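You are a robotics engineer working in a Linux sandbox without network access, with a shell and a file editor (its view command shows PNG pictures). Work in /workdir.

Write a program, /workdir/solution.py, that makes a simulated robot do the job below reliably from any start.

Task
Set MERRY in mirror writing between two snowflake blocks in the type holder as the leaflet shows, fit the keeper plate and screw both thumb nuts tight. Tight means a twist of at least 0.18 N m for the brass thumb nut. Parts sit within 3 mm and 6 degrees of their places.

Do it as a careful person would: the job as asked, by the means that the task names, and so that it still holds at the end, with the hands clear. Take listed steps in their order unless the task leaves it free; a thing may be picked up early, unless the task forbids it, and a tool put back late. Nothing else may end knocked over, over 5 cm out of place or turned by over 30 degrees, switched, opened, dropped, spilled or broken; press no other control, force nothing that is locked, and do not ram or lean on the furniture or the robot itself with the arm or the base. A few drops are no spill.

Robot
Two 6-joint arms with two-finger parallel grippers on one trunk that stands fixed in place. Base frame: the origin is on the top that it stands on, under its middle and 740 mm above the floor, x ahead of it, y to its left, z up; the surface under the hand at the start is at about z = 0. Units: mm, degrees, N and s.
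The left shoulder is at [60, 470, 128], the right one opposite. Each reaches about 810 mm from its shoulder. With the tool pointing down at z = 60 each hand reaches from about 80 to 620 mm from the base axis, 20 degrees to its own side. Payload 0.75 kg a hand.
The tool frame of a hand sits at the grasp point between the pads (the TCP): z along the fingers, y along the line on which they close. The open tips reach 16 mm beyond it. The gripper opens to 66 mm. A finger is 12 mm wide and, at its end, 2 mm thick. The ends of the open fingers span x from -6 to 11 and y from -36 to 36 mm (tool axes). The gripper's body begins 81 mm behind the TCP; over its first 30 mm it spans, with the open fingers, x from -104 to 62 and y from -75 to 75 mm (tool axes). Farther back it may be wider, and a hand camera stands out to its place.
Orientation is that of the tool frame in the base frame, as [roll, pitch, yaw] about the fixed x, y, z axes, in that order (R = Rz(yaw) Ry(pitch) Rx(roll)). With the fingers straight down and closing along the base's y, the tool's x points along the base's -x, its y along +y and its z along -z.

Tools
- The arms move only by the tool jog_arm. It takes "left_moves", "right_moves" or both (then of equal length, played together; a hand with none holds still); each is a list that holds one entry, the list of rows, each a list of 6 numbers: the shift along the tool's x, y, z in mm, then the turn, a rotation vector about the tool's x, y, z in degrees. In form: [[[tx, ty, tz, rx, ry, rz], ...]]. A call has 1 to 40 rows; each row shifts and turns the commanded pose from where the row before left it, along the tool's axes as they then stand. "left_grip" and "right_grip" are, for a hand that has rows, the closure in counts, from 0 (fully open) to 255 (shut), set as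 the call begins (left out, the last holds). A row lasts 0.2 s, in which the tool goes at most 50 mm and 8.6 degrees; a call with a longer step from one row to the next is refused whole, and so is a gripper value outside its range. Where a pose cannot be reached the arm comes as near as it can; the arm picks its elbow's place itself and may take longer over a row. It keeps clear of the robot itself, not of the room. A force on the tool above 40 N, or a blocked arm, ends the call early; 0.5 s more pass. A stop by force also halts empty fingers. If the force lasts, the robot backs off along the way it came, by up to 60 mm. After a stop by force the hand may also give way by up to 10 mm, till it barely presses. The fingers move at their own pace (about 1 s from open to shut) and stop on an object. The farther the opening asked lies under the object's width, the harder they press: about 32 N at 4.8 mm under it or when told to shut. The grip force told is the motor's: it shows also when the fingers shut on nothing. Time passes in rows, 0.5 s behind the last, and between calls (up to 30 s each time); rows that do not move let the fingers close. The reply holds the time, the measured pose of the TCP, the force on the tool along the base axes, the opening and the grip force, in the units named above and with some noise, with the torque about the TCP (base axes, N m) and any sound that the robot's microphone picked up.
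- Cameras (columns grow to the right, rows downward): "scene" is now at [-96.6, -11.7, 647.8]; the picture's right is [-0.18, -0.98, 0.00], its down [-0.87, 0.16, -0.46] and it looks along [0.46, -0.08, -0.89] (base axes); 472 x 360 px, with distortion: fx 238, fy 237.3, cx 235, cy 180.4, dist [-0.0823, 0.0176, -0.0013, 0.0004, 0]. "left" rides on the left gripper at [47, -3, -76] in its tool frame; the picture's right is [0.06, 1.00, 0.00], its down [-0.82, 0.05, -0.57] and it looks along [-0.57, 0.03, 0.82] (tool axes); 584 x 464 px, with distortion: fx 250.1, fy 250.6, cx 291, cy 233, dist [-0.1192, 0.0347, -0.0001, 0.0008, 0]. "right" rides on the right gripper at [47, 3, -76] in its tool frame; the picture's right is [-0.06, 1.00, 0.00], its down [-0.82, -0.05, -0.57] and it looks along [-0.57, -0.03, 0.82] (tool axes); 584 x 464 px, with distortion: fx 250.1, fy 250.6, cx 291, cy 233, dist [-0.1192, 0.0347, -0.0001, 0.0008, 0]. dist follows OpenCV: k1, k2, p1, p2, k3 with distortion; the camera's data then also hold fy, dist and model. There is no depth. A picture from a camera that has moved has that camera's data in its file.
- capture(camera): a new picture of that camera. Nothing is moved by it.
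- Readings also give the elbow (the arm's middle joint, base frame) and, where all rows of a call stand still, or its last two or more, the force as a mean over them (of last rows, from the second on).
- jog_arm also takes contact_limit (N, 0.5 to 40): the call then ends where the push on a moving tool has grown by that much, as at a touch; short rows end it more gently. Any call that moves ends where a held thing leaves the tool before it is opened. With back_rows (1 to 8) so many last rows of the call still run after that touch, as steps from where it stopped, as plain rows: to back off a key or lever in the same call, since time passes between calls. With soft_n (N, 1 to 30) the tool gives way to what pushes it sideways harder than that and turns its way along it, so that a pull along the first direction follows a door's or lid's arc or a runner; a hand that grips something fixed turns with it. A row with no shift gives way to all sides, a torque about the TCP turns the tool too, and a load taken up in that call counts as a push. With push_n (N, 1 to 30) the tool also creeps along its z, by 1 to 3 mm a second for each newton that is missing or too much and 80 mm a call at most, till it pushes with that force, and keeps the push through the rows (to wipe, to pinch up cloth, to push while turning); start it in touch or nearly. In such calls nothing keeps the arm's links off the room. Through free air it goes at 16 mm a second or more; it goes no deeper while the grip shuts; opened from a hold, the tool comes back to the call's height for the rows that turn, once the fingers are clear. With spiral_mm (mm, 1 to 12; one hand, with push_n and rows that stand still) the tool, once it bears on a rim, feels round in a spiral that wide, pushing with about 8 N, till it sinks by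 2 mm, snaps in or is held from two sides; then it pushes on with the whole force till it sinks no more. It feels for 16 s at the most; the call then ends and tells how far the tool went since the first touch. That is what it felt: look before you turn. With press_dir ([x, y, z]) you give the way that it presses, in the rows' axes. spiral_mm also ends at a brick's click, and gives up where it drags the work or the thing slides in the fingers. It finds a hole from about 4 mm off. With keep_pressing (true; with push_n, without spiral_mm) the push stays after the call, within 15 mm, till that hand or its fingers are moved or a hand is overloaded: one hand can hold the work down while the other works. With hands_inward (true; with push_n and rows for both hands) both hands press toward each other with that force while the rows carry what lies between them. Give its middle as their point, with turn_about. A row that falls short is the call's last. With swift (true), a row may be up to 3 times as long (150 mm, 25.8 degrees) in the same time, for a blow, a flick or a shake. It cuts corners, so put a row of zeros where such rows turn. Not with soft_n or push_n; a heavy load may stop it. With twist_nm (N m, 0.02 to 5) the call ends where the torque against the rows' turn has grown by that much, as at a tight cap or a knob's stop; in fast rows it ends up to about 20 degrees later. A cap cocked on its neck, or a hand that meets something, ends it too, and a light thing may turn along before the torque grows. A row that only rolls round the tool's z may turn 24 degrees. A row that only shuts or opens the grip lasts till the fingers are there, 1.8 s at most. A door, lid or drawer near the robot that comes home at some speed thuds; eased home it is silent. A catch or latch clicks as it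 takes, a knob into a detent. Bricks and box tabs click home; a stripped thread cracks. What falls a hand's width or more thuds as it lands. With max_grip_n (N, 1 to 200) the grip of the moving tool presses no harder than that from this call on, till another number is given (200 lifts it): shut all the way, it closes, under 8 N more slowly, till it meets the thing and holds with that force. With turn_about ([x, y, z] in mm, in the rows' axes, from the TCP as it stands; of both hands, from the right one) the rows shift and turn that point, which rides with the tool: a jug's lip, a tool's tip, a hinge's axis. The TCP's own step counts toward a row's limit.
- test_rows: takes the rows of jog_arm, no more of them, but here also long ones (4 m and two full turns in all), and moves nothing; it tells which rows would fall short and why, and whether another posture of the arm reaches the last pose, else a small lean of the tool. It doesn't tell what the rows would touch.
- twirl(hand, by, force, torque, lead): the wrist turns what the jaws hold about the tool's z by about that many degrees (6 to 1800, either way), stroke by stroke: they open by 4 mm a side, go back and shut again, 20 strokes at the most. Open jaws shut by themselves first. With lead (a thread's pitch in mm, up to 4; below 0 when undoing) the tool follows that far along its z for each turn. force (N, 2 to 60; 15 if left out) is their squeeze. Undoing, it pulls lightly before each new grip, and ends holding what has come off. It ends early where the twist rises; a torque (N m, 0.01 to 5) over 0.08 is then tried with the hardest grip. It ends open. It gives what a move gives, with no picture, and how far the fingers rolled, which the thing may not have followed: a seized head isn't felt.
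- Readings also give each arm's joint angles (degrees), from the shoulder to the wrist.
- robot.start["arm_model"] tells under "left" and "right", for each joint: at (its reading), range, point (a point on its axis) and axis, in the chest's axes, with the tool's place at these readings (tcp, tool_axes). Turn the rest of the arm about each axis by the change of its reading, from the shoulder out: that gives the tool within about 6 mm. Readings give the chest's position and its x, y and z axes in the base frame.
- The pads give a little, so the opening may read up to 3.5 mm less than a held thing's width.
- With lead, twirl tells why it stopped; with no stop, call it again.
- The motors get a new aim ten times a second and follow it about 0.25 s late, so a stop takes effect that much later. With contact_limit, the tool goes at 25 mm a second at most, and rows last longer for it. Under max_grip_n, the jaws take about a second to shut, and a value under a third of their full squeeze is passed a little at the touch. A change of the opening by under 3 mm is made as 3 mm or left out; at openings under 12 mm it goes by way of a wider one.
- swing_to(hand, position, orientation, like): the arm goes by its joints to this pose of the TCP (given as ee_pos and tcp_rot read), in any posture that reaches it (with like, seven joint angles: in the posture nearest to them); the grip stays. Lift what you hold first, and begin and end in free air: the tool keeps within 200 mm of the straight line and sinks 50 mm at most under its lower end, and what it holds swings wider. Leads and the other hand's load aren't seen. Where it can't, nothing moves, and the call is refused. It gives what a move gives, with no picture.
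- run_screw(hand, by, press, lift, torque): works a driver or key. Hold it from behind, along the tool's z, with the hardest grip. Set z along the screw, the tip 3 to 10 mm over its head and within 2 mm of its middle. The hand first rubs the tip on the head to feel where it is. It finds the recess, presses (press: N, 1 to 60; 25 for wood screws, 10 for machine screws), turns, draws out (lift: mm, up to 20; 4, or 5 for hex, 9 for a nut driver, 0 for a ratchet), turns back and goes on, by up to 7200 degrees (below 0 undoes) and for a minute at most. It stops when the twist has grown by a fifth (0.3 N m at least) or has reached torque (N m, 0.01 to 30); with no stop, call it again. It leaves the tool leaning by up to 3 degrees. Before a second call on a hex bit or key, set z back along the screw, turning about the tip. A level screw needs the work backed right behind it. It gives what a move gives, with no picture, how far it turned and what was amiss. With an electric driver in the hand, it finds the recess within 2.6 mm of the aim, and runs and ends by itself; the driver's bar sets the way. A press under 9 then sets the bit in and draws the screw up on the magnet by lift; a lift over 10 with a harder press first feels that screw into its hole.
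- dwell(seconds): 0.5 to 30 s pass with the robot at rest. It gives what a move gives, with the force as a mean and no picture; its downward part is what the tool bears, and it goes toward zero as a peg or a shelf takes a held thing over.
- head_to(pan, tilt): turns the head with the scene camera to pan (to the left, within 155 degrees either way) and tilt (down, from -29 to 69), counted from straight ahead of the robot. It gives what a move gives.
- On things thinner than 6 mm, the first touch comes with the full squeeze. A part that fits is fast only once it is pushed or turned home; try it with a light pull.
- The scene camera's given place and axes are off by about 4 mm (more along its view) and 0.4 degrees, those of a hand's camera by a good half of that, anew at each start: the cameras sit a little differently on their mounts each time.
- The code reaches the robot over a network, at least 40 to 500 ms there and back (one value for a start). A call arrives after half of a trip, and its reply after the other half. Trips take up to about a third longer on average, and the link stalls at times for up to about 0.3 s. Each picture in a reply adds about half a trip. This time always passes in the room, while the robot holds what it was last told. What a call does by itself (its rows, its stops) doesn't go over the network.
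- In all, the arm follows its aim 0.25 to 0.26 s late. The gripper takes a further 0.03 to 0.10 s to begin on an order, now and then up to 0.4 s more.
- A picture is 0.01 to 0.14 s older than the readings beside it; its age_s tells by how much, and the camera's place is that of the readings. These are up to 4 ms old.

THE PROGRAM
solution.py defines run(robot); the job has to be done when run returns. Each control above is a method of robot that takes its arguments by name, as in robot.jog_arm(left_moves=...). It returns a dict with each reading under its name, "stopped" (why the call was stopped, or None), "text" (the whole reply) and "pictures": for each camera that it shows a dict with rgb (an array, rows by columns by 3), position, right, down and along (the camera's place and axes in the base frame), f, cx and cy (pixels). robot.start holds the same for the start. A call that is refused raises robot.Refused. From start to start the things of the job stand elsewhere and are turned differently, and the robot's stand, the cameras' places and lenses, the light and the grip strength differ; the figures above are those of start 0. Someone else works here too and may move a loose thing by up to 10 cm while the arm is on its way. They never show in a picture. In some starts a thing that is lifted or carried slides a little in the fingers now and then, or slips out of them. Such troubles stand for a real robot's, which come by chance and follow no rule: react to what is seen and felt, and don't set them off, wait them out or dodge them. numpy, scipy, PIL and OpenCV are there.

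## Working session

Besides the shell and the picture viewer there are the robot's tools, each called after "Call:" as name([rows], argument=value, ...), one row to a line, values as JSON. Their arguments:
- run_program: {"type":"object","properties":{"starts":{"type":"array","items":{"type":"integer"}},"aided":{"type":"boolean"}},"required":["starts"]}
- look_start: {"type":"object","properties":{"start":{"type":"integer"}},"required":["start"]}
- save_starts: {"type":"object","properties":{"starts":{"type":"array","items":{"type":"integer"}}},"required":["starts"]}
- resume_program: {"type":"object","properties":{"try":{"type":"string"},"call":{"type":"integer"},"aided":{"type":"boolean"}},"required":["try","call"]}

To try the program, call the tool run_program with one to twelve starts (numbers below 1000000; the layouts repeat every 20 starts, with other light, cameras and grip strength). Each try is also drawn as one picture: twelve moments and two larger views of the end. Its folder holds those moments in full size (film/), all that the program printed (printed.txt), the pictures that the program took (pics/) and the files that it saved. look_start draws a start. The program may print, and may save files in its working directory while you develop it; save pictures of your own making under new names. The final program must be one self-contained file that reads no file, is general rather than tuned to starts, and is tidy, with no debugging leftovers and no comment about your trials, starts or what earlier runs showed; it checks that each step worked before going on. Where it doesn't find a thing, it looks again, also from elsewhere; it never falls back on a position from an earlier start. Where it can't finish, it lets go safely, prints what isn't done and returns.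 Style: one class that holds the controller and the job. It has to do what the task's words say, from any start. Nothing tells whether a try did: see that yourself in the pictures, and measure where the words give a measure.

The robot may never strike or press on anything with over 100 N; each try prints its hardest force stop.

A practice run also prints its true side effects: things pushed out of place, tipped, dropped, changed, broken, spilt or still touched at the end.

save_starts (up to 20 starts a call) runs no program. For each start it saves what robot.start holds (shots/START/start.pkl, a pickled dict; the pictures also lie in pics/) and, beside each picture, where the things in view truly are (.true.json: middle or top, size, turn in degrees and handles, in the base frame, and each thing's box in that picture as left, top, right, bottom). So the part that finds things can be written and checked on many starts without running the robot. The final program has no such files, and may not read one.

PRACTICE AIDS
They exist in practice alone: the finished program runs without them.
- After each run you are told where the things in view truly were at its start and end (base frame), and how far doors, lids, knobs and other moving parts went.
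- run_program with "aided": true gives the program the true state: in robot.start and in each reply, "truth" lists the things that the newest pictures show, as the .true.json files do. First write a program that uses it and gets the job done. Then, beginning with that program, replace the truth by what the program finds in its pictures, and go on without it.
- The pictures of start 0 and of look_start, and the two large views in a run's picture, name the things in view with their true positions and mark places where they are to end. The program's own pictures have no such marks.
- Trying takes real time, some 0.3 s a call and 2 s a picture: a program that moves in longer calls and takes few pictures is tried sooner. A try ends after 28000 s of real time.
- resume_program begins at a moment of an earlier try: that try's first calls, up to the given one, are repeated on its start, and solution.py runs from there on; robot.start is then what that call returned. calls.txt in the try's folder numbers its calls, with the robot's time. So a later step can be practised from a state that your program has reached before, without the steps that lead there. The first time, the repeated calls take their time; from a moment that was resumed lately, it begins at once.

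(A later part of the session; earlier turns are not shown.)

Call:
run_program(starts=[88,89,90,91,92,93,94,95,96,97,98,99])

```text
start 88: the program ran to its end; ended at 778 s after 516 calls; force stops 0; side effects: none; picture: runs/035_start88/film.png
truly, at the start (base frame, mm): snowflake type block middle [288.0, 148.0, 20.0], turned -90.0 degrees; letter m type block middle [164.0, 200.0, 20.0], turned -90.0 degrees; letter e type block middle [350.0, 200.0, 20.0], turned -90.0 degrees; letter r type block middle [164.0, 96.0, 20.0], turned -90.0 degrees; letter r type block middle [350.0, 148.0, 20.0], turned -90.0 degrees; letter y type block middle [226.0, 200.0, 20.0], turned -90.0 degrees; snowflake type block middle [182.0, 151.0, 20.0], turned -175.0 degrees; keeper plate middle [355.0, -100.0, 23.0], turned -90.0 degrees; brass thumb nut middle [280.0, -275.0, 16.0], turned -90.0 degrees; brass thumb nut middle [210.0, -275.0, 16.0], turned -90.0 degrees; leaflet middle [528.0, -123.0, 133.0], turned -93.0 degrees; iron type holder middle [250.0, -60.0, 26.0], turned -90.0 degrees; letter n type block middle [288.0, 200.0, 20.0], turned -90.0 degrees; type project board middle [250.0, -60.0, 10.0], turned -90.0 degrees; letter l type block middle [226.0, 148.0, 20.0], turned -90.0 degrees
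truly, at the end (base frame, mm): snowflake type block middle [249.0, -126.0, 25.0], turned -90.0 degrees; letter m type block middle [249.0, -104.0, 25.0], turned -90.0 degrees; letter e type block middle [249.0, -83.0, 25.0], turned -90.0 degrees; letter r type block middle [249.0, -61.0, 25.0], turned -90.0 degrees; letter r type block middle [249.0, -39.0, 25.0], turned -90.0 degrees; letter y type block middle [249.0, -17.0, 25.0], turned -90.0 degrees; snowflake type block middle [249.0, 6.0, 25.0], turned -90.0 degrees; keeper plate middle [250.0, -59.0, 22.0], turned -90.0 degrees; brass thumb nut middle [249.0, 52.0, 32.0], turned -111.0 degrees; brass thumb nut middle [249.0, -172.0, 32.0], turned 176.0 degrees; letter n type block middle [288.0, 199.0, 20.0], turned -90.0 degrees; tin middle [125.0, -655.0, 12.0], turned -90.0 degrees; letter l type block middle [225.0, 148.0, 20.0], turned -90.0 degrees; snowman middle [30.0, -650.0, 31.0], turned -90.0 degrees; leaflet middle [528.0, -123.0, 133.0], turned -93.0 degrees; iron type holder middle [249.0, -60.0, 26.0], turned -90.0 degrees
Trouble: the thumb nut is no longer where it was seen
Done.

start 89: the program ran to its end; ended at 961 s after 509 calls; force stops 0; side effects: none; picture: runs/035_start89/film.png
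truly, at the start (base frame, mm): snowflake type block middle [288.0, 148.0, 20.0], turned -90.0 degrees; letter m type block middle [151.0, 189.0, 20.0], turned -62.0 degrees; letter e type block middle [350.0, 200.0, 20.0], turned -90.0 degrees; letter r type block middle [164.0, 96.0, 20.0], turned -90.0 degrees; letter r type block middle [336.0, 157.0, 20.0], turned -67.0 degrees; letter y type block middle [226.0, 200.0, 20.0], turned -90.0 degrees; snowflake type block middle [164.0, 148.0, 20.0], turned -90.0 degrees; keeper plate middle [355.0, -100.0, 23.0], turned -90.0 degrees; brass thumb nut middle [261.0, -255.0, 16.0], turned -100.0 degrees; brass thumb nut middle [210.0, -275.0, 16.0], turned -90.0 degrees; leaflet middle [512.0, -114.0, 133.0], turned -91.0 degrees; letter n type block middle [288.0, 200.0, 20.0], turned -90.0 degrees; iron type holder middle [250.0, -60.0, 26.0], turned -90.0 degrees; type project board middle [250.0, -60.0, 10.0], turned -90.0 degrees; letter l type block middle [226.0, 148.0, 20.0], turned -90.0 degrees
truly, at the end (base frame, mm): snowflake type block middle [249.0, -125.0, 25.0], turned -90.0 degrees; letter m type block middle [249.0, -103.0, 25.0], turned -90.0 degrees; letter e type block middle [249.0, -81.0, 25.0], turned -90.0 degrees; letter r type block middle [249.0, -59.0, 25.0], turned -90.0 degrees; letter r type block middle [249.0, -38.0, 25.0], turned -90.0 degrees; letter y type block middle [249.0, -16.0, 25.0], turned -90.0 degrees; snowflake type block middle [249.0, 7.0, 25.0], turned -90.0 degrees; keeper plate middle [250.0, -58.0, 22.0], turned -90.0 degrees; brass thumb nut middle [249.0, -171.0, 32.0], turned 165.0 degrees; brass thumb nut middle [249.0, 53.0, 32.0], turned -115.0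 degrees; letter n type block middle [287.0, 201.0, 20.0], turned -90.0 degrees; tin middle [125.0, -655.0, 12.0], turned -90.0 degrees; letter l type block middle [226.0, 149.0, 20.0], turned -90.0 degrees; snowman middle [30.0, -650.0, 31.0], turned -90.0 degrees; leaflet middle [512.0, -114.0, 133.0], turned -91.0 degrees; iron type holder middle [249.0, -59.0, 26.0], turned -90.0 degrees
Done.

start 90: the program ran to its end; ended at 812 s after 525 calls; force stops 0; side effects: none; picture: runs/035_start90/film.png
truly, at the start (base frame, mm): snowflake type block middle [288.0, 148.0, 20.0], turned -90.0 degrees; letter m type block middle [164.0, 200.0, 20.0], turned -90.0 degrees; letter e type block middle [342.0, 212.0, 20.0], turned 127.0 degrees; letter r type block middle [164.0, 96.0, 20.0], turned -90.0 degrees; letter r type block middle [350.0, 148.0, 20.0], turned -90.0 degrees; letter y type block middle [226.0, 200.0, 20.0], turned -90.0 degrees; snowflake type block middle [164.0, 148.0, 20.0], turned -90.0 degrees; keeper plate middle [355.0, -100.0, 23.0], turned -90.0 degrees; brass thumb nut middle [280.0, -275.0, 16.0], turned -90.0 degrees; brass thumb nut middle [210.0, -275.0, 16.0], turned -90.0 degrees; letter n type block middle [288.0, 200.0, 20.0], turned -90.0 degrees; leaflet middle [526.0, -99.0, 133.0], turned -86.0 degrees; iron type holder middle [250.0, -60.0, 26.0], turned -90.0 degrees; type project board middle [250.0, -60.0, 10.0], turned -90.0 degrees; letter l type block middle [226.0, 148.0, 20.0], turned -90.0 degrees
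truly, at the end (base frame, mm): snowflake type block middle [250.0, -125.0, 25.0], turned -90.0 degrees; letter m type block middle [250.0, -104.0, 25.0], turned -90.0 degrees; letter e type block middle [250.0, -82.0, 25.0], turned -90.0 degrees; letter r type block middle [250.0, -60.0, 25.0], turned -90.0 degrees; letter r type block middle [250.0, -38.0, 25.0], turned -90.0 degrees; letter y type block middle [250.0, -16.0, 25.0], turned -90.0 degrees; snowflake type block middle [250.0, 6.0, 25.0], turned -90.0 degrees; keeper plate middle [250.0, -58.0, 22.0], turned -90.0 degrees; brass thumb nut middle [249.0, -171.0, 32.0], turned -175.0 degrees; brass thumb nut middle [250.0, 53.0, 32.0], turned -111.0 degrees; letter n type block middle [288.0, 200.0, 20.0], turned -90.0 degrees; tin middle [125.0, -655.0, 12.0], turned -90.0 degrees; letter l type block middle [226.0, 148.0, 20.0], turned -90.0 degrees; snowman middle [30.0, -650.0, 31.0], turned -90.0 degrees; leaflet middle [526.0, -99.0, 133.0], turned -86.0 degrees; iron type holder middle [249.0, -59.0, 26.0], turned -90.0 degrees
Done.

start 91: the program ran to its end; ended at 962 s after 558 calls; force stops 0; side effects: none; picture: runs/035_start91/film.png
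truly, at the start (base frame, mm): snowflake type block middle [338.0, 148.0, 20.0], turned -90.0 degrees; letter m type block middle [214.0, 200.0, 20.0], turned -90.0 degrees; letter e type block middle [410.0, 212.0, 20.0], turned 147.0 degrees; letter r type block middle [214.0, 96.0, 20.0], turned -90.0 degrees; letter r type block middle [400.0, 148.0, 20.0], turned -90.0 degrees; letter y type block middle [276.0, 200.0, 20.0], turned -90.0 degrees; snowflake type block middle [214.0, 148.0, 20.0], turned -90.0 degrees; keeper plate middle [405.0, -100.0, 23.0], turned -90.0 degrees; brass thumb nut middle [330.0, -275.0, 16.0], turned -90.0 degrees; brass thumb nut middle [260.0, -275.0, 16.0], turned -90.0 degrees; letter n type block middle [338.0, 200.0, 20.0], turned -90.0 degrees; iron type holder middle [300.0, -60.0, 26.0], turned -90.0 degrees; type project board middle [300.0, -60.0, 10.0], turned -90.0 degrees; letter l type block middle [276.0, 148.0, 20.0], turned -90.0 degrees; leaflet middle [563.0, -3.0, 133.0], turned -88.0 degrees
truly, at the end (base frame, mm): snowflake type block middle [299.0, -126.0, 25.0], turned -90.0 degrees; letter m type block middle [299.0, -104.0, 25.0], turned -90.0 degrees; letter e type block middle [299.0, -82.0, 25.0], turned -90.0 degrees; letter r type block middle [299.0, -60.0, 25.0], turned -90.0 degrees; letter r type block middle [300.0, -39.0, 25.0], turned -90.0 degrees; letter y type block middle [300.0, -17.0, 25.0], turned -90.0 degrees; snowflake type block middle [300.0, 6.0, 25.0], turned -90.0 degrees; keeper plate middle [300.0, -59.0, 22.0], turned -90.0 degrees; brass thumb nut middle [299.0, -172.0, 32.0], turned -174.0 degrees; brass thumb nut middle [299.0, 52.0, 32.0], turned -111.0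 degrees; tin middle [175.0, -655.0, 12.0], turned -90.0 degrees; letter n type block middle [338.0, 200.0, 20.0], turned -90.0 degrees; letter l type block middle [276.0, 148.0, 20.0], turned -90.0 degrees; iron type holder middle [299.0, -60.0, 26.0], turned -90.0 degrees; type project board middle [300.0, -60.0, 10.0], turned -90.0 degrees
Trouble: the M is no longer where it was seen
Done.

start 92: the program ran to its end; ended at 855 s after 577 calls; force stops 2, the hardest at 45 N; side effects: none; picture: runs/035_start92/film.png
truly, at the start (base frame, mm): snowflake type block middle [277.0, 151.0, 20.0], turned 24.0 degrees; letter m type block middle [162.0, 184.0, 20.0], turned -94.0 degrees; letter e type block middle [350.0, 200.0, 20.0], turned -90.0 degrees; letter r type block middle [164.0, 96.0, 20.0], turned -90.0 degrees; letter r type block middle [350.0, 148.0, 20.0], turned -90.0 degrees; letter y type block middle [226.0, 200.0, 20.0], turned -90.0 degrees; snowflake type block middle [164.0, 148.0, 20.0], turned -90.0 degrees; keeper plate middle [355.0, -100.0, 23.0], turned -90.0 degrees; brass thumb nut middle [280.0, -275.0, 16.0], turned -90.0 degrees; brass thumb nut middle [210.0, -275.0, 16.0], turned -90.0 degrees; leaflet middle [530.0, -43.0, 133.0], turned -90.0 degrees; iron type holder middle [250.0, -60.0, 26.0], turned -90.0 degrees; type project board middle [250.0, -60.0, 10.0], turned -90.0 degrees; letter n type block middle [288.0, 200.0, 20.0], turned -90.0 degrees; letter l type block middle [226.0, 148.0, 20.0], turned -90.0 degrees
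truly, at the end (base frame, mm): snowflake type block middle [249.0, -125.0, 25.0], turned 90.0 degrees; letter m type block middle [249.0, -103.0, 25.0], turned -90.0 degrees; letter e type block middle [249.0, -82.0, 25.0], turned -90.0 degrees; letter r type block middle [249.0, -60.0, 25.0], turned -90.0 degrees; letter r type block middle [249.0, -38.0, 25.0], turned -90.0 degrees; letter y type block middle [249.0, -16.0, 25.0], turned -90.0 degrees; snowflake type block middle [249.0, 6.0, 25.0], turned -90.0 degrees; keeper plate middle [249.0, -60.0, 22.0], turned -90.0 degrees; brass thumb nut middle [249.0, -171.0, 32.0], turned -174.0 degrees; brass thumb nut middle [249.0, 53.0, 32.0], turned -118.0 degrees; letter n type block middle [287.0, 201.0, 20.0], turned -90.0 degrees; tin middle [125.0, -655.0, 12.0], turned -90.0 degrees; letter l type block middle [225.0, 149.0, 20.0], turned -90.0 degrees; iron type holder middle [249.0, -59.0, 26.0], turned -90.0 degrees; type project board middle [249.0, -60.0, 10.0], turned -90.0 degrees
Trouble: stopped in row 2 (left hand): the force on the tool passed its limit at 40 N (the readings are from after the stop); the commanded pose is now the measured one
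Done.

start 93: the program ran to its end; ended at 787 s after 514 calls; force stops 0; side effects: none; picture: runs/035_start93/film.png
truly, at the start (base frame, mm): snowflake type block middle [288.0, 148.0, 20.0], turned -90.0 degrees; letter m type block middle [164.0, 200.0, 20.0], turned -90.0 degrees; letter e type block middle [337.0, 209.0, 20.0], turned -30.0 degrees; letter r type block middle [164.0, 96.0, 20.0], turned -90.0 degrees; letter r type block middle [350.0, 148.0, 20.0], turned -90.0 degrees; letter y type block middle [226.0, 200.0, 20.0], turned -90.0 degrees; snowflake type block middle [164.0, 148.0, 20.0], turned -90.0 degrees; keeper plate middle [355.0, -100.0, 23.0], turned -90.0 degrees; brass thumb nut middle [280.0, -275.0, 16.0], turned -90.0 degrees; brass thumb nut middle [210.0, -275.0, 16.0], turned -90.0 degrees; letter n type block middle [288.0, 200.0, 20.0], turned -90.0 degrees; letter l type block middle [226.0, 148.0, 20.0], turned -90.0 degrees; iron type holder middle [250.0, -60.0, 26.0], turned -90.0 degrees; type project board middle [250.0, -60.0, 10.0], turned -90.0 degrees; leaflet middle [523.0, -135.0, 133.0], turned -93.0 degrees
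truly, at the end (base frame, mm): snowflake type block middle [249.0, -126.0, 25.0], turned -90.0 degrees; letter m type block middle [249.0, -104.0, 25.0], turned -90.0 degrees; letter e type block middle [249.0, -83.0, 25.0], turned -90.0 degrees; letter r type block middle [250.0, -61.0, 25.0], turned -90.0 degrees; letter r type block middle [250.0, -39.0, 25.0], turned -90.0 degrees; letter y type block middle [250.0, -17.0, 25.0], turned -90.0 degrees; snowflake type block middle [250.0, 5.0, 25.0], turned -90.0 degrees; keeper plate middle [250.0, -60.0, 22.0], turned -90.0 degrees; brass thumb nut middle [249.0, -172.0, 32.0], turned -172.0 degrees; brass thumb nut middle [250.0, 52.0, 32.0], turned -120.0 degrees; letter n type block middle [288.0, 200.0, 20.0], turned -90.0 degrees; tin middle [125.0, -655.0, 12.0], turned -90.0 degrees; letter l type block middle [226.0, 148.0, 20.0], turned -90.0 degrees; snowman middle [30.0, -650.0, 31.0], turned -90.0 degrees; leaflet middle [523.0, -135.0, 133.0], turned -93.0 degrees; iron type holder middle [249.0, -60.0, 26.0], turned -90.0 degrees
Trouble: the snowflake is no longer where it was seen
Done.

start 94: the program ran to its end; ended at 743 s after 483 calls; force stops 0; side effects: none; picture: runs/035_start94/film.png
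truly, at the start (base frame, mm): snowflake type block middle [370.0, 180.0, 20.0], turned 168.0 degrees; letter m type block middle [264.0, 250.0, 20.0], turned -90.0 degrees; letter e type block middle [450.0, 250.0, 20.0], turned -90.0 degrees; letter r type block middle [264.0, 146.0, 20.0], turned -90.0 degrees; letter r type block middle [430.0, 178.0, 20.0], turned -91.0 degrees; letter y type block middle [326.0, 250.0, 20.0], turned -90.0 degrees; snowflake type block middle [264.0, 198.0, 20.0], turned -90.0 degrees; keeper plate middle [455.0, -50.0, 23.0], turned -90.0 degrees; brass thumb nut middle [380.0, -225.0, 16.0], turned -90.0 degrees; brass thumb nut middle [310.0, -225.0, 16.0], turned -90.0 degrees; letter n type block middle [388.0, 250.0, 20.0], turned -90.0 degrees; letter l type block middle [326.0, 198.0, 20.0], turned -90.0 degrees; tin middle [225.0, -605.0, 12.0], turned -90.0 degrees; snowman middle [130.0, -600.0, 31.0], turned -90.0 degrees; iron type holder middle [350.0, -10.0, 26.0], turned -90.0 degrees; type project board middle [350.0, -10.0, 10.0], turned -90.0 degrees
truly, at the end (base frame, mm): snowflake type block middle [348.0, -76.0, 25.0], turned 90.0 degrees; letter m type block middle [349.0, -55.0, 25.0], turned -90.0 degrees; letter e type block middle [349.0, -33.0, 25.0], turned -90.0 degrees; letter r type block middle [349.0, -11.0, 25.0], turned -90.0 degrees; letter r type block middle [349.0, 11.0, 25.0], turned -90.0 degrees; letter y type block middle [349.0, 33.0, 25.0], turned -90.0 degrees; snowflake type block middle [349.0, 56.0, 25.0], turned -90.0 degrees; keeper plate middle [350.0, -11.0, 22.0], turned -90.0 degrees; brass thumb nut middle [348.0, -122.0, 32.0], turned -175.0 degrees; brass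 thumb nut middle [349.0, 102.0, 32.0], turned -119.0 degrees; tin middle [225.0, -605.0, 12.0], turned -90.0 degrees; letter n type block middle [387.0, 249.0, 20.0], turned -90.0 degrees; snowman middle [130.0, -600.0, 31.0], turned -90.0 degrees; letter l type block middle [325.0, 198.0, 20.0], turned -90.0 degrees; cube middle [35.0, -605.0, 18.0], turned -78.0 degrees
Done.

start 95: the program ran to its end; ended at 821 s after 548 calls; force stops 1, the hardest at 42 N; side effects: none; picture: runs/035_start95/film.png
truly, at the start (base frame, mm): snowflake type block middle [288.0, 148.0, 20.0], turned -90.0 degrees; letter m type block middle [164.0, 200.0, 20.0], turned -90.0 degrees; letter e type block middle [350.0, 200.0, 20.0], turned -90.0 degrees; letter r type block middle [164.0, 96.0, 20.0], turned -90.0 degrees; letter r type block middle [335.0, 132.0, 20.0], turned -135.0 degrees; letter y type block middle [218.0, 195.0, 20.0], turned 158.0 degrees; snowflake type block middle [164.0, 148.0, 20.0], turned -90.0 degrees; keeper plate middle [355.0, -100.0, 23.0], turned -90.0 degrees; brass thumb nut middle [271.0, -256.0, 16.0], turned -165.0 degrees; brass thumb nut middle [210.0, -275.0, 16.0], turned -90.0 degrees; leaflet middle [530.0, -85.0, 133.0], turned -90.0 degrees; iron type holder middle [250.0, -60.0, 26.0], turned -90.0 degrees; type project board middle [250.0, -60.0, 10.0], turned -90.0 degrees; letter n type block middle [288.0, 200.0, 20.0], turned -90.0 degrees; letter l type block middle [226.0, 148.0, 20.0], turned -90.0 degrees
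truly, at the end (base frame, mm): snowflake type block middle [249.0, -126.0, 25.0], turned -90.0 degrees; letter m type block middle [249.0, -105.0, 25.0], turned -90.0 degrees; letter e type block middle [249.0, -83.0, 25.0], turned -90.0 degrees; letter r type block middle [249.0, -61.0, 25.0], turned -90.0 degrees; letter r type block middle [249.0, -39.0, 25.0], turned -90.0 degrees; letter y type block middle [249.0, -17.0, 25.0], turned -90.0 degrees; snowflake type block middle [249.0, 6.0, 25.0], turned -90.0 degrees; keeper plate middle [249.0, -59.0, 22.0], turned -90.0 degrees; brass thumb nut middle [248.0, -172.0, 32.0], turned 119.0 degrees; brass thumb nut middle [249.0, 52.0, 32.0], turned -124.0 degrees; letter n type block middle [287.0, 199.0, 20.0], turned -90.0 degrees; tin middle [125.0, -655.0, 12.0], turned -90.0 degrees; letter l type block middle [225.0, 148.0, 20.0], turned -90.0 degrees; snowman middle [30.0, -650.0, 31.0], turned -90.0 degrees; iron type holder middle [249.0, -60.0, 26.0], turned -90.0 degrees; type project board middle [249.0, -60.0, 10.0], turned -90.0 degrees
Done.

start 96: the program ran to its end; ended at 987 s after 542 calls; force stops 0; side effects: none; picture: runs/035_start96/film.png
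truly, at the start (base frame, mm): snowflake type block middle [290.0, 138.0, 20.0], turned 96.0 degrees; letter m type block middle [171.0, 206.0, 20.0], turned -81.0 degrees; letter e type block middle [358.0, 206.0, 20.0], turned -96.0 degrees; letter r type block middle [164.0, 96.0, 20.0], turned -90.0 degrees; letter r type block middle [350.0, 148.0, 20.0], turned -90.0 degrees; letter y type block middle [226.0, 200.0, 20.0], turned -90.0 degrees; snowflake type block middle [164.0, 148.0, 20.0], turned -90.0 degrees; keeper plate middle [355.0, -100.0, 23.0], turned -90.0 degrees; brass thumb nut middle [280.0, -275.0, 16.0], turned -90.0 degrees; brass thumb nut middle [210.0, -275.0, 16.0], turned -90.0 degrees; leaflet middle [519.0, -102.0, 133.0], turned -91.0 degrees; iron type holder middle [250.0, -60.0, 26.0], turned -90.0 degrees; type project board middle [250.0, -60.0, 10.0], turned -90.0 degrees; letter n type block middle [288.0, 200.0, 20.0], turned -90.0 degrees; letter l type block middle [226.0, 148.0, 20.0], turned -90.0 degrees
truly, at the end (base frame, mm): snowflake type block middle [249.0, -126.0, 25.0], turned 90.0 degrees; letter m type block middle [249.0, -104.0, 25.0], turned -90.0 degrees; letter e type block middle [249.0, -82.0, 25.0], turned -90.0 degrees; letter r type block middle [249.0, -61.0, 25.0], turned -90.0 degrees; letter r type block middle [249.0, -39.0, 25.0], turned -90.0 degrees; letter y type block middle [249.0, -17.0, 25.0], turned -90.0 degrees; snowflake type block middle [249.0, 7.0, 25.0], turned -90.0 degrees; keeper plate middle [250.0, -60.0, 22.0], turned -90.0 degrees; brass thumb nut middle [249.0, -172.0, 32.0], turned -173.0 degrees; brass thumb nut middle [249.0, 52.0, 32.0], turned -119.0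 degrees; letter n type block middle [288.0, 200.0, 20.0], turned -90.0 degrees; tin middle [125.0, -655.0, 12.0], turned -90.0 degrees; letter l type block middle [226.0, 148.0, 20.0], turned -90.0 degrees; snowman middle [30.0, -650.0, 31.0], turned -90.0 degrees; leaflet middle [519.0, -102.0, 133.0], turned -91.0 degrees; iron type holder middle [249.0, -60.0, 26.0], turned -90.0 degrees
Trouble: the R is no longer where it was seen
Done.

start 97: the program ran to its end; ended at 998 s after 582 calls; force stops 0; side effects: none; picture: runs/035_start97/film.png
truly, at the start (base frame, mm): snowflake type block middle [287.0, 158.0, 20.0], turned -45.0 degrees; letter m type block middle [164.0, 200.0, 20.0], turned -90.0 degrees; letter e type block middle [350.0, 200.0, 20.0], turned -90.0 degrees; letter r type block middle [164.0, 96.0, 20.0], turned -90.0 degrees; letter r type block middle [350.0, 148.0, 20.0], turned -90.0 degrees; letter y type block middle [226.0, 200.0, 20.0], turned -90.0 degrees; snowflake type block middle [164.0, 148.0, 20.0], turned -90.0 degrees; keeper plate middle [355.0, -100.0, 23.0], turned -90.0 degrees; brass thumb nut middle [280.0, -275.0, 16.0], turned -90.0 degrees; brass thumb nut middle [210.0, -275.0, 16.0], turned -90.0 degrees; letter n type block middle [288.0, 200.0, 20.0], turned -90.0 degrees; iron type holder middle [250.0, -60.0, 26.0], turned -90.0 degrees; letter l type block middle [226.0, 148.0, 20.0], turned -90.0 degrees; type project board middle [250.0, -60.0, 10.0], turned -90.0 degrees; leaflet middle [520.0, -29.0, 133.0], turned -87.0 degrees
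truly, at the end (base frame, mm): snowflake type block middle [249.0, -125.0, 25.0], turned -90.0 degrees; letter m type block middle [249.0, -103.0, 25.0], turned -90.0 degrees; letter e type block middle [249.0, -82.0, 25.0], turned -90.0 degrees; letter r type block middle [249.0, -60.0, 25.0], turned -90.0 degrees; letter r type block middle [249.0, -38.0, 25.0], turned -90.0 degrees; letter y type block middle [249.0, -16.0, 25.0], turned -90.0 degrees; snowflake type block middle [249.0, 7.0, 25.0], turned -90.0 degrees; keeper plate middle [250.0, -59.0, 22.0], turned -90.0 degrees; brass thumb nut middle [249.0, -171.0, 32.0], turned -172.0 degrees; brass thumb nut middle [249.0, 53.0, 32.0], turned -112.0 degrees; letter n type block middle [287.0, 201.0, 20.0], turned -90.0 degrees; tin middle [125.0, -655.0, 12.0], turned -90.0 degrees; letter l type block middle [225.0, 149.0, 20.0], turned -90.0 degrees; snowman middle [30.0, -650.0, 31.0], turned -90.0 degrees; iron type holder middle [249.0, -59.0, 26.0], turned -90.0 degrees; type project board middle [249.0, -59.0, 10.0], turned -90.0 degrees
Trouble: the M is no longer where it was seen
Done.

start 98: the program ran to its end; ended at 787 s after 530 calls; force stops 0; side effects: none; picture: runs/035_start98/film.png
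truly, at the start (base frame, mm): snowflake type block middle [388.0, 198.0, 20.0], turned -90.0 degrees; letter m type block middle [264.0, 250.0, 20.0], turned -90.0 degrees; letter e type block middle [450.0, 250.0, 20.0], turned -90.0 degrees; letter r type block middle [264.0, 146.0, 20.0], turned -90.0 degrees; letter r type block middle [450.0, 198.0, 20.0], turned -90.0 degrees; letter y type block middle [326.0, 250.0, 20.0], turned -90.0 degrees; snowflake type block middle [279.0, 191.0, 20.0], turned 171.0 degrees; keeper plate middle [455.0, -50.0, 23.0], turned -90.0 degrees; brass thumb nut middle [380.0, -225.0, 16.0], turned -90.0 degrees; brass thumb nut middle [310.0, -225.0, 16.0], turned -90.0 degrees; letter n type block middle [388.0, 250.0, 20.0], turned -90.0 degrees; letter l type block middle [326.0, 198.0, 20.0], turned -90.0 degrees; tin middle [225.0, -605.0, 12.0], turned -90.0 degrees; iron type holder middle [350.0, -10.0, 26.0], turned -90.0 degrees; type project board middle [350.0, -10.0, 10.0], turned -90.0 degrees; snowman middle [130.0, -600.0, 31.0], turned -90.0 degrees
truly, at the end (base frame, mm): snowflake type block middle [348.0, -74.0, 25.0], turned -90.0 degrees; letter m type block middle [348.0, -52.0, 25.0], turned -90.0 degrees; letter e type block middle [348.0, -30.0, 25.0], turned -90.0 degrees; letter r type block middle [348.0, -8.0, 25.0], turned -90.0 degrees; letter r type block middle [348.0, 13.0, 25.0], turned -90.0 degrees; letter y type block middle [348.0, 35.0, 25.0], turned -90.0 degrees; snowflake type block middle [348.0, 57.0, 25.0], turned 90.0 degrees; keeper plate middle [348.0, -7.0, 22.0], turned -90.0 degrees; brass thumb nut middle [348.0, -120.0, 32.0], turned -174.0 degrees; brass thumb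 nut middle [348.0, 104.0, 32.0], turned -113.0 degrees; tin middle [225.0, -605.0, 12.0], turned -90.0 degrees; letter n type block middle [385.0, 252.0, 20.0], turned -90.0 degrees; snowman middle [130.0, -600.0, 31.0], turned -90.0 degrees; letter l type block middle [323.0, 199.0, 20.0], turned -90.0 degrees; cube middle [35.0, -605.0, 18.0], turned -78.0 degrees
Trouble: stopped in row 4 (right hand): the held thing left the tool; the commanded pose is now the measured one
Done.

start 99: the program ran to its end; ended at 1089 s after 562 calls; force stops 0; side effects: none; picture: runs/035_start99/film.png
truly, at the start (base frame, mm): snowflake type block middle [288.0, 148.0, 20.0], turned -90.0 degrees; letter m type block middle [164.0, 200.0, 20.0], turned -90.0 degrees; letter e type block middle [350.0, 200.0, 20.0], turned -90.0 degrees; letter r type block middle [164.0, 96.0, 20.0], turned -90.0 degrees; letter r type block middle [350.0, 148.0, 20.0], turned -90.0 degrees; letter y type block middle [226.0, 200.0, 20.0], turned -90.0 degrees; snowflake type block middle [164.0, 148.0, 20.0], turned -90.0 degrees; keeper plate middle [355.0, -100.0, 23.0], turned -90.0 degrees; brass thumb nut middle [280.0, -275.0, 16.0], turned -90.0 degrees; brass thumb nut middle [215.0, -294.0, 16.0], turned 5.0 degrees; leaflet middle [527.0, -69.0, 133.0], turned -92.0 degrees; iron type holder middle [250.0, -60.0, 26.0], turned -90.0 degrees; letter n type block middle [288.0, 200.0, 20.0], turned -90.0 degrees; type project board middle [250.0, -60.0, 10.0], turned -90.0 degrees; letter l type block middle [226.0, 148.0, 20.0], turned -90.0 degrees
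truly, at the end (base frame, mm): snowflake type block middle [249.0, -125.0, 25.0], turned -90.0 degrees; letter m type block middle [249.0, -104.0, 25.0], turned -90.0 degrees; letter e type block middle [249.0, -82.0, 25.0], turned -90.0 degrees; letter r type block middle [249.0, -60.0, 25.0], turned -90.0 degrees; letter r type block middle [249.0, -38.0, 25.0], turned -90.0 degrees; letter y type block middle [249.0, -16.0, 25.0], turned -90.0 degrees; snowflake type block middle [249.0, 6.0, 25.0], turned -90.0 degrees; keeper plate middle [249.0, -61.0, 22.0], turned -91.0 degrees; brass thumb nut middle [249.0, -171.0, 32.0], turned -177.0 degrees; brass thumb nut middle [249.0, 53.0, 32.0], turned 10.0 degrees; letter n type block middle [288.0, 200.0, 20.0], turned -90.0 degrees; tin middle [125.0, -655.0, 12.0], turned -90.0 degrees; letter l type block middle [226.0, 148.0, 20.0], turned -90.0 degrees; snowman middle [30.0, -650.0, 31.0], turned -90.0 degrees; iron type holder middle [249.0, -59.0, 26.0], turned -90.0 degrees; type project board middle [249.0, -60.0, 10.0], turned -90.0 degrees
Trouble: stopped in row 4 (left hand): the held thing left the tool; the commanded pose is now the measured one
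Done.
```

View /workdir/runs/034_start81/film.png

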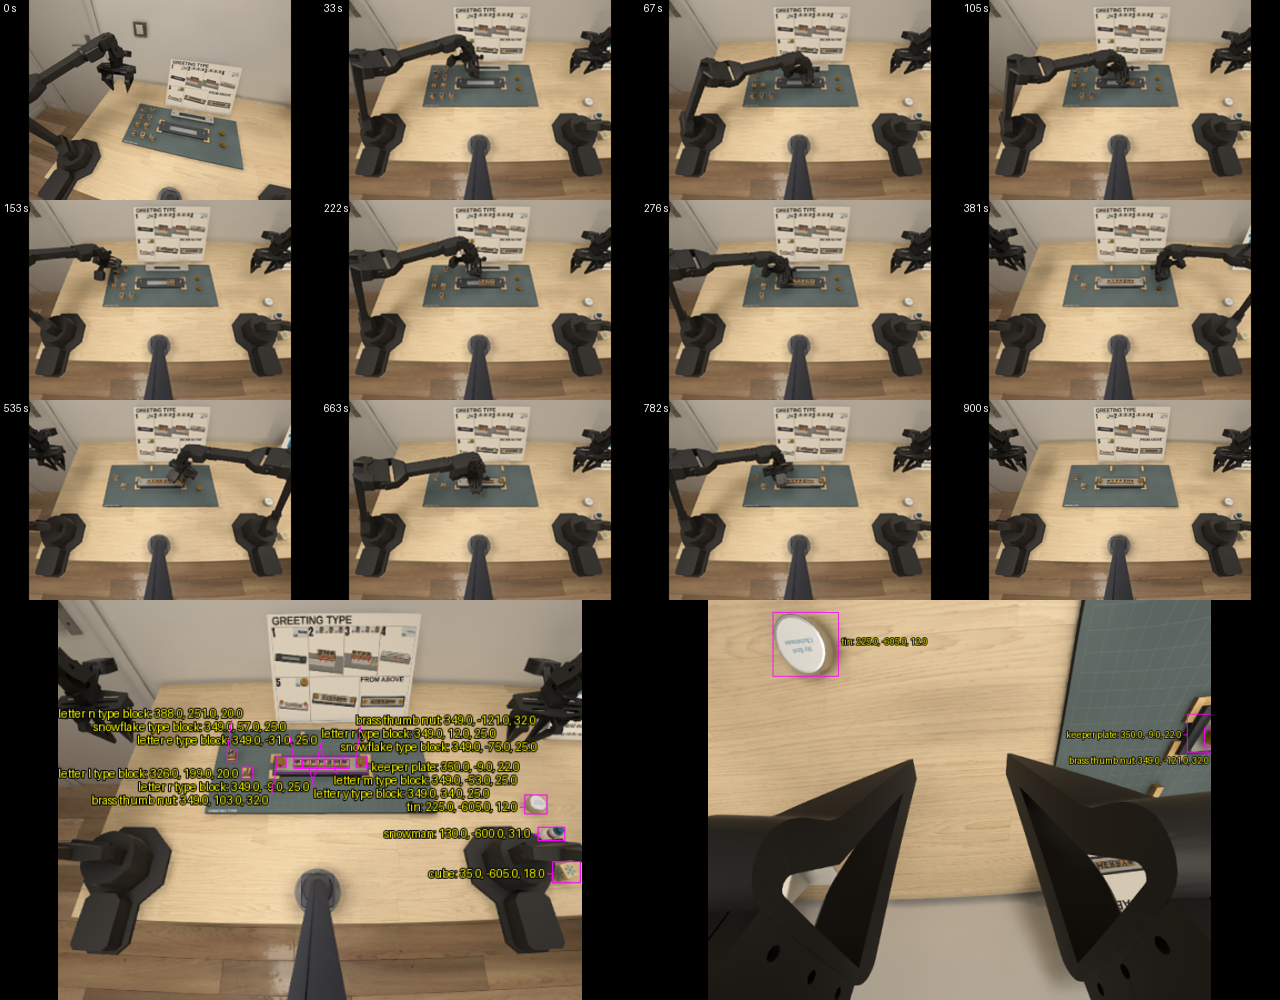

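```bash
cd /workdir && head -3 runs/035_start92/calls.txt | cut -c1-250; for s in 92 95; do echo == $s; grep -n -i "stop\|force" runs/035_start$s/calls.txt | cut -c1-260 | head -20; done; ls runs/035_start92 runs/035_start92/pics | head -20
```

```text
1 3.1 s jog_arm
2 3.9 s jog_arm
3 5.4 s jog_arm
== 92
== 95
runs/035_start92:
calls.txt
film
film.png
pics
printed.txt
solution.py

runs/035_start92/pics:
000_left.json
000_left.png
000_right.json
000_right.png
000_scene.json
000_scene.png
005_left.json
005_left.png
010_right.json
010_right.png
012_scene.json
```

```bash
cd /workdir && python3 - <<'EOF'
import re
for s in (92, 95):
    L = [l.split() for l in open(f"runs/035_start{s}/calls.txt")]
    t = [float(l[1]) for l in L]
    out = []
    for i, l in enumerate(L):
        if i < 280: continue
        d = t[i] - t[i-1]
        out.append((f"\n{l[0]}:" if i % 40 == 0 else "") + ("C" if l[3] == "capture" else f"{d:.1f}"))
    print(s, " ".join(out))
EOF
cat runs/035_start92/printed.txt; ls runs/035_start92/pics | grep png | tail -45 | tr '\n' ' '
```

```text
92 
281:1.0 C 1.3 1.1 2.7 C 1.8 2.1 C 1.7 C 1.6 1.0 1.3 C 1.7 1.8 C 1.5 C 1.4 C 1.3 C 1.2 C 1.3 4.3 C 1.3 1.1 1.3 1.0 9.2 1.1 3.8 C 1.4 1.0 1.1 
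321:1.1 1.0 1.0 1.3 1.1 7.2 1.0 3.9 C 1.4 1.1 1.1 1.0 1.1 1.0 1.1 5.6 1.1 3.8 C 1.3 1.1 1.1 1.0 1.2 1.0 1.2 6.1 1.2 3.9 C 1.4 1.1 1.0 1.1 1.1 1.1 1.2 7.3 1.1 
361:3.8 C 1.3 1.1 1.2 7.3 1.0 3.8 C 1.5 5.3 1.2 3.9 C 1.4 1.2 5.3 1.0 3.8 C 1.6 3.0 1.6 1.8 1.6 1.7 1.6 1.7 1.0 C 1.7 1.1 4.9 7.2 1.0 C 7.4 1.1 7.2 6.6 
401:C 1.6 C 1.8 1.0 1.1 C 1.7 2.5 1.2 C 1.7 1.0 1.1 0.8 1.5 7.3 7.7 C 1.7 C 1.6 1.0 1.1 C 2.0 3.0 C 1.5 C 1.3 C 1.5 C 1.3 C 1.4 C 1.3 C 
441:1.3 C 1.6 C 1.2 C 1.3 C 1.2 C 1.4 C 1.3 1.0 C 1.2 C 1.3 C 1.3 C 1.2 C 1.3 C 1.3 C 1.4 C 1.3 C 1.4 C 1.3 C 1.3 C 1.3 C 1.3 
481:C 1.3 C 1.4 C 1.3 C 1.3 1.6 C 1.3 1.1 1.2 1.1 9.6 1.9 3.3 C 1.8 1.0 1.7 0.9 1.7 1.0 C 2.0 C 1.3 1.1 1.2 6.5 1.1 3.8 C 1.4 1.0 1.2 6.5 1.0 3.9 
521:C 1.4 1.0 1.0 1.3 7.8 1.0 3.9 C 1.3 1.1 1.0 1.2 7.7 1.1 3.8 C 1.3 1.2 1.0 9.8 1.2 3.9 C 1.4 1.2 8.0 1.0 3.9 C 1.4 1.2 7.7 1.6 1.7 1.6 1.7 1.7 1.6 1.7 
561:1.6 1.9 1.6 1.7 1.7 1.6 1.6 1.7 1.6 1.6 1.7 1.7 1.9 C 1.5 8.8 2.8
95 
281:C 1.4 C 1.4 C 1.4 C 1.3 C 1.3 1.0 1.0 1.1 1.2 C 1.3 1.7 1.0 C 1.4 1.0 2.6 C 1.9 2.2 C 1.6 C 1.4 1.0 1.0 C 1.6 1.6 C 1.3 C 1.1 C 1.2 
321:C 1.2 C 1.2 4.2 C 1.2 1.0 1.2 0.9 6.4 0.9 3.8 C 1.2 1.0 1.7 0.9 8.0 1.0 3.8 C 1.3 1.1 9.2 1.0 3.7 C 1.2 9.6 1.1 3.8 C 1.2 1.0 0.9 1.0 1.2 8.0 0.9 
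361:3.8 C 1.3 1.2 9.1 1.0 3.8 C 1.7 8.8 0.9 3.8 C 1.2 8.8 0.9 3.8 C 1.3 1.0 1.0 1.1 2.4 1.5 1.6 1.6 1.5 1.6 1.6 1.0 C 1.5 1.0 6.4 7.1 0.9 C 7.9 1.0 7.1 
401:6.4 C 1.6 C 1.4 1.2 1.2 C 1.6 2.4 1.2 C 1.6 0.9 1.0 0.8 1.4 7.4 7.5 C 1.6 C 1.5 1.0 1.1 C 1.6 3.0 C 1.4 C 1.2 C 1.1 C 1.2 C 1.1 C 1.2 
441:C 1.3 C 1.2 C 1.2 C 1.4 C 1.2 C 1.1 C 1.1 C 1.1 C 1.2 C 1.2 C 1.1 C 1.4 C 1.2 C 1.2 1.6 C 1.2 1.0 1.1 1.0 9.2 0.9 3.2 C 1.1 1.0 
481:1.0 1.1 1.0 7.6 1.0 3.9 C 1.2 1.0 1.0 0.9 1.0 1.2 7.5 1.0 3.8 C 1.2 1.0 1.0 1.1 9.2 1.0 3.7 C 1.1 1.0 1.2 8.3 1.0 3.8 C 1.3 8.4 0.9 3.8 C 1.1 7.2 0.9 
521:3.8 C 1.5 6.9 1.6 1.5 1.6 1.6 1.6 1.5 1.6 1.6 1.5 1.6 1.6 1.5 1.6 1.6 1.5 1.6 1.6 1.5 1.6 1.0 C 1.4 8.6 0.8
Trouble: stopped in row 2 (left hand): the force on the tool passed its limit at 40 N (the readings are from after the stop); the commanded pose is now the measured one
Done.
458_right.png 466_left.png 468_left.png 473_left.png 476_left.png 478_left.png 480_left.png 482_left.png 484_left.png 486_left.png 488_left.png 490_left.png 492_left.png 494_left.png 496_left.png 498_left.png 500_left.png 503_left.png 505_left.png 507_left.png 509_left.png 511_left.png 514_left.png 516_left.png 518_left.png 520_left.png 522_left.png 524_left.png 526_left.png 528_left.png 530_left.png 532_left.png 534_left.png 536_left.png 539_left.png 548_left.png 555_left.png 557_left.png 564_left.png 572_left.png 580_left.png 589_left.png 596_left.png 602_left.png 627_left.png 
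```

```bash
cd /workdir && sed -n 486,510p runs/035_start92/calls.txt | tr '\n' ';'; echo; sed -n 468,486p runs/035_start95/calls.txt | tr '\n' ';'; echo; python3 - <<'EOF'
from PIL import Image, ImageDraw
import glob, re
for s, calls in ((92, (485, 487, 490, 498, 505, 507)), (95, (466, 468, 471, 479, 487, 497))):
    caps = [int(l.split()[0]) for l in open(f"runs/035_start{s}/calls.txt") if "capture" in l]
    pics = sorted(p for p in glob.glob(f"runs/035_start{s}/pics/*.png") if "/000_" not in p)
    print(len(caps), len(pics))
    near = [(c, p) for c, p in zip(caps, pics) if calls[0] - 1 <= c <= calls[-1] + 1][:6]
    sheet = Image.new("RGB", (3 * 440, 2 * 350))
    for k, (c, p) in enumerate(near):
        im = Image.open(p).crop((72, 60, 512, 410)); ImageDraw.Draw(im).text((5, 5), f"{c}", fill="yellow")
        sheet.paste(im, (k % 3 * 440, k // 3 * 350))
    sheet.save(f"tmp/force{s}.png")
EOF
```

```text
486 665.8 s jog_arm;487 665.9 s capture;488 667.2 s jog_arm;489 668.8 s jog_arm;490 669.0 s capture;491 670.3 s jog_arm;492 671.4 s jog_arm;493 672.6 s jog_arm;494 673.7 s jog_arm;495 683.3 s jog_arm;496 685.2 s jog_arm;497 688.5 s jog_arm;498 688.6 s capture;499 690.4 s jog_arm;500 691.4 s jog_arm;501 693.1 s jog_arm;502 694.0 s jog_arm;503 695.7 s jog_arm;504 696.7 s jog_arm;505 696.8 s capture;506 698.8 s jog_arm;507 698.9 s capture;508 700.2 s jog_arm;509 701.3 s jog_arm;510 702.5 s jog_arm;
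468 652.6 s jog_arm;469 654.2 s jog_arm;470 654.3 s capture;471 655.5 s jog_arm;472 656.5 s jog_arm;473 657.6 s jog_arm;474 658.6 s jog_arm;475 667.8 s jog_arm;476 668.7 s jog_arm;477 671.9 s jog_arm;478 671.9 s capture;479 673.0 s jog_arm;480 674.0 s jog_arm;481 675.0 s jog_arm;482 676.1 s jog_arm;483 677.1 s jog_arm;484 684.7 s jog_arm;485 685.7 s jog_arm;486 689.6 s jog_arm;
140 140
134 134
```

View /workdir/tmp/force92.png

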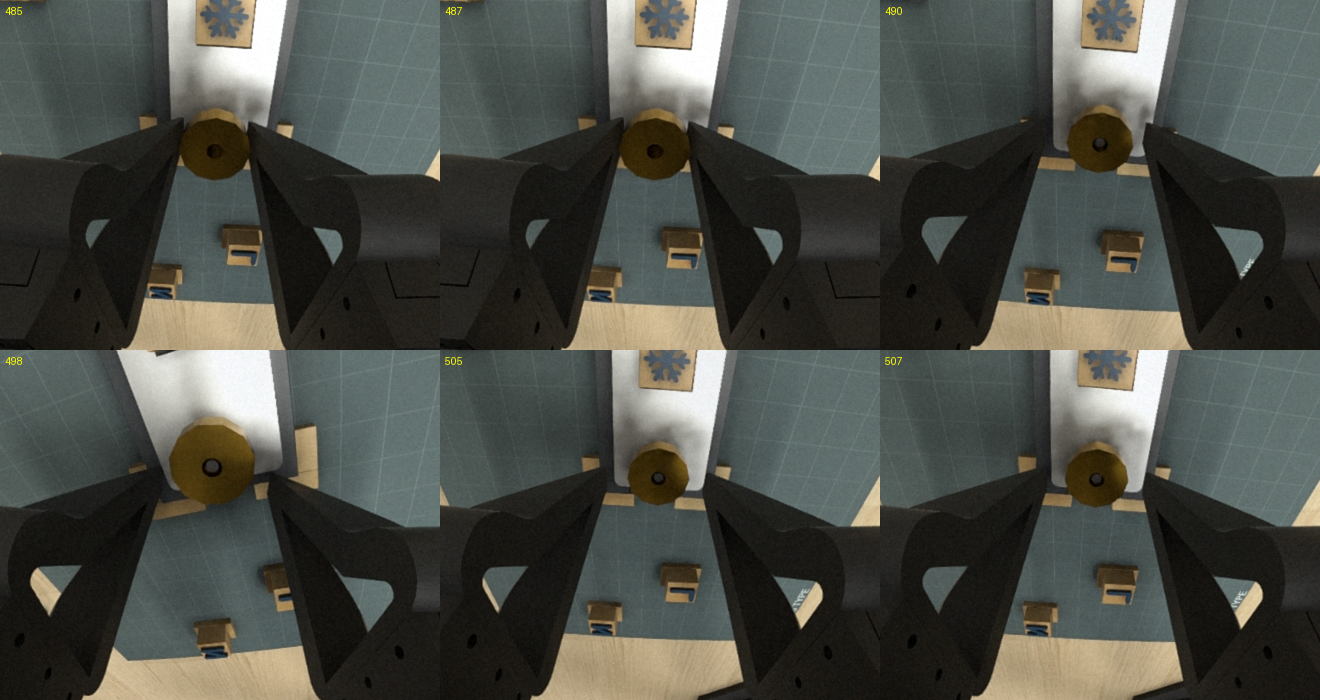

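```bash
cd /workdir && cat > solution.py <<'EOF'
import numpy as np
def run(robot):
    def show(tag, r):
        print(tag, r["time"], r["left_ee_pos"], r["left_tcp_rot"], "F", r["left_force"], "T", r["left_wrist_torque"], "gap", r["left_finger_gap"], r["left_joint angles"], r.get("stopped"))
        print("    ", [l for l in r.get("text", "").split("\n") if not l.startswith(("left", "right", "chest", "head", "time"))])
        return r
    show("start", robot.start)
    rows = [[0.0] * 5 + [270 / 19]] * 19 + [[0.0] * 6] * 4
    show("stroke", robot.jog_arm(left_moves=[rows], twist_nm=0.1))
    r = show("open", robot.jog_arm(left_moves=[[[0.0] * 6]], left_grip=round(255 * (1 - 42 / 66))))
    rows = [[0.0] * 5 + [-270 / 12]] * 12 + [[0.0] * 6] * 4
    show("back", robot.jog_arm(left_moves=[rows]))
EOF
```

```text
(no output)
```

Call:
resume_program(try="035_start92", call=494)

```text
start 92: the program ran to its end; ended at 687 s after 3 calls; force stops 1, the hardest at 60 N; side effects: none; picture: runs/036_start92/film.png
truly, at the start (base frame, mm): snowflake type block middle [277.0, 151.0, 20.0], turned 24.0 degrees; letter m type block middle [162.0, 184.0, 20.0], turned -94.0 degrees; letter e type block middle [350.0, 200.0, 20.0], turned -90.0 degrees; letter r type block middle [164.0, 96.0, 20.0], turned -90.0 degrees; letter r type block middle [350.0, 148.0, 20.0], turned -90.0 degrees; letter y type block middle [226.0, 200.0, 20.0], turned -90.0 degrees; snowflake type block middle [164.0, 148.0, 20.0], turned -90.0 degrees; keeper plate middle [355.0, -100.0, 23.0], turned -90.0 degrees; brass thumb nut middle [280.0, -275.0, 16.0], turned -90.0 degrees; brass thumb nut middle [210.0, -275.0, 16.0], turned -90.0 degrees; leaflet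 middle [530.0, -43.0, 133.0], turned -90.0 degrees; iron type holder middle [250.0, -60.0, 26.0], turned -90.0 degrees; type project board middle [250.0, -60.0, 10.0], turned -90.0 degrees; letter n type block middle [288.0, 200.0, 20.0], turned -90.0 degrees; letter l type block middle [226.0, 148.0, 20.0], turned -90.0 degrees
truly, at the end (base frame, mm): snowflake type block middle [250.0, -131.0, 25.0], turned 90.0 degrees; letter m type block middle [250.0, -109.0, 25.0], turned -90.0 degrees; letter e type block middle [250.0, -87.0, 25.0], turned -90.0 degrees; letter r type block middle [250.0, -65.0, 25.0], turned -90.0 degrees; letter r type block middle [250.0, -43.0, 25.0], turned -90.0 degrees; letter y type block middle [250.0, -21.0, 25.0], turned -90.0 degrees; snowflake type block middle [250.0, 1.0, 26.0], turned -90.0 degrees; keeper plate middle [250.0, -65.0, 22.0], turned -90.0 degrees; brass thumb nut middle [250.0, -176.0, 32.0], turned -174.0 degrees; letter l type block middle [227.0, 145.0, 20.0], turned -90.0 degrees; letter n type block middle [288.0, 198.0, 20.0], turned -90.0 degrees; iron type holder middle [250.0, -64.0, 26.0], turned -90.0 degrees; type project board middle [251.0, -64.0, 10.0], turned -90.0 degrees; leaflet middle [530.0, -43.0, 133.0], turned -90.0 degrees; tin middle [125.0, -655.0, 12.0], turned -90.0 degrees
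start 673.7 [250.6, 54.8, 43.8] [-178.1, -2.5, -86.1] F [2.6, -2.6, 9.9] T [0.36, 0.0, 0.0] gap 26.9 [65.7, 24.3, 0.0, 92.2, -1.0, 60.5, 160.1] None
     []
stroke 683.3 [250.8, 55.0, 41.3] [177.4, -1.9, 4.6] F [-0.7, 3.9, 2.2] T [-0.49, -0.12, 0.08] gap 26.9 [65.7, 24.5, 0.0, 92.4, -1.2, 60.0, -109.2] None
     []
open 684.7 [250.8, 55.0, 41.3] [177.4, -1.9, 4.6] F [0.0, 1.7, -0.2] T [-0.26, -0.05, -0.03] gap 41.9 [65.7, 24.5, 0.0, 92.4, -1.2, 60.0, -109.2] None
     []
back 686.6 [250.8, 79.5, 36.6] [177.6, -1.7, 124.0] F [-0.6, 12.0, 15.6] T [-0.17, 0.26, -0.49] gap 40.3 [64.9, 24.2, 0.0, 93.9, -2.3, 64.0, 9.9] stopped in row 7 (left hand): the force on the tool passed its limit at 60 N (the readings are from after the stop); the commanded pose is now the measured one
     ['stops so far: 1, the hardest at 60 N', 'stopped in row 7 (left hand): the force on the tool passed its limit at 60 N (the readings are from after the stop); the commanded pose is now the measured one']
```

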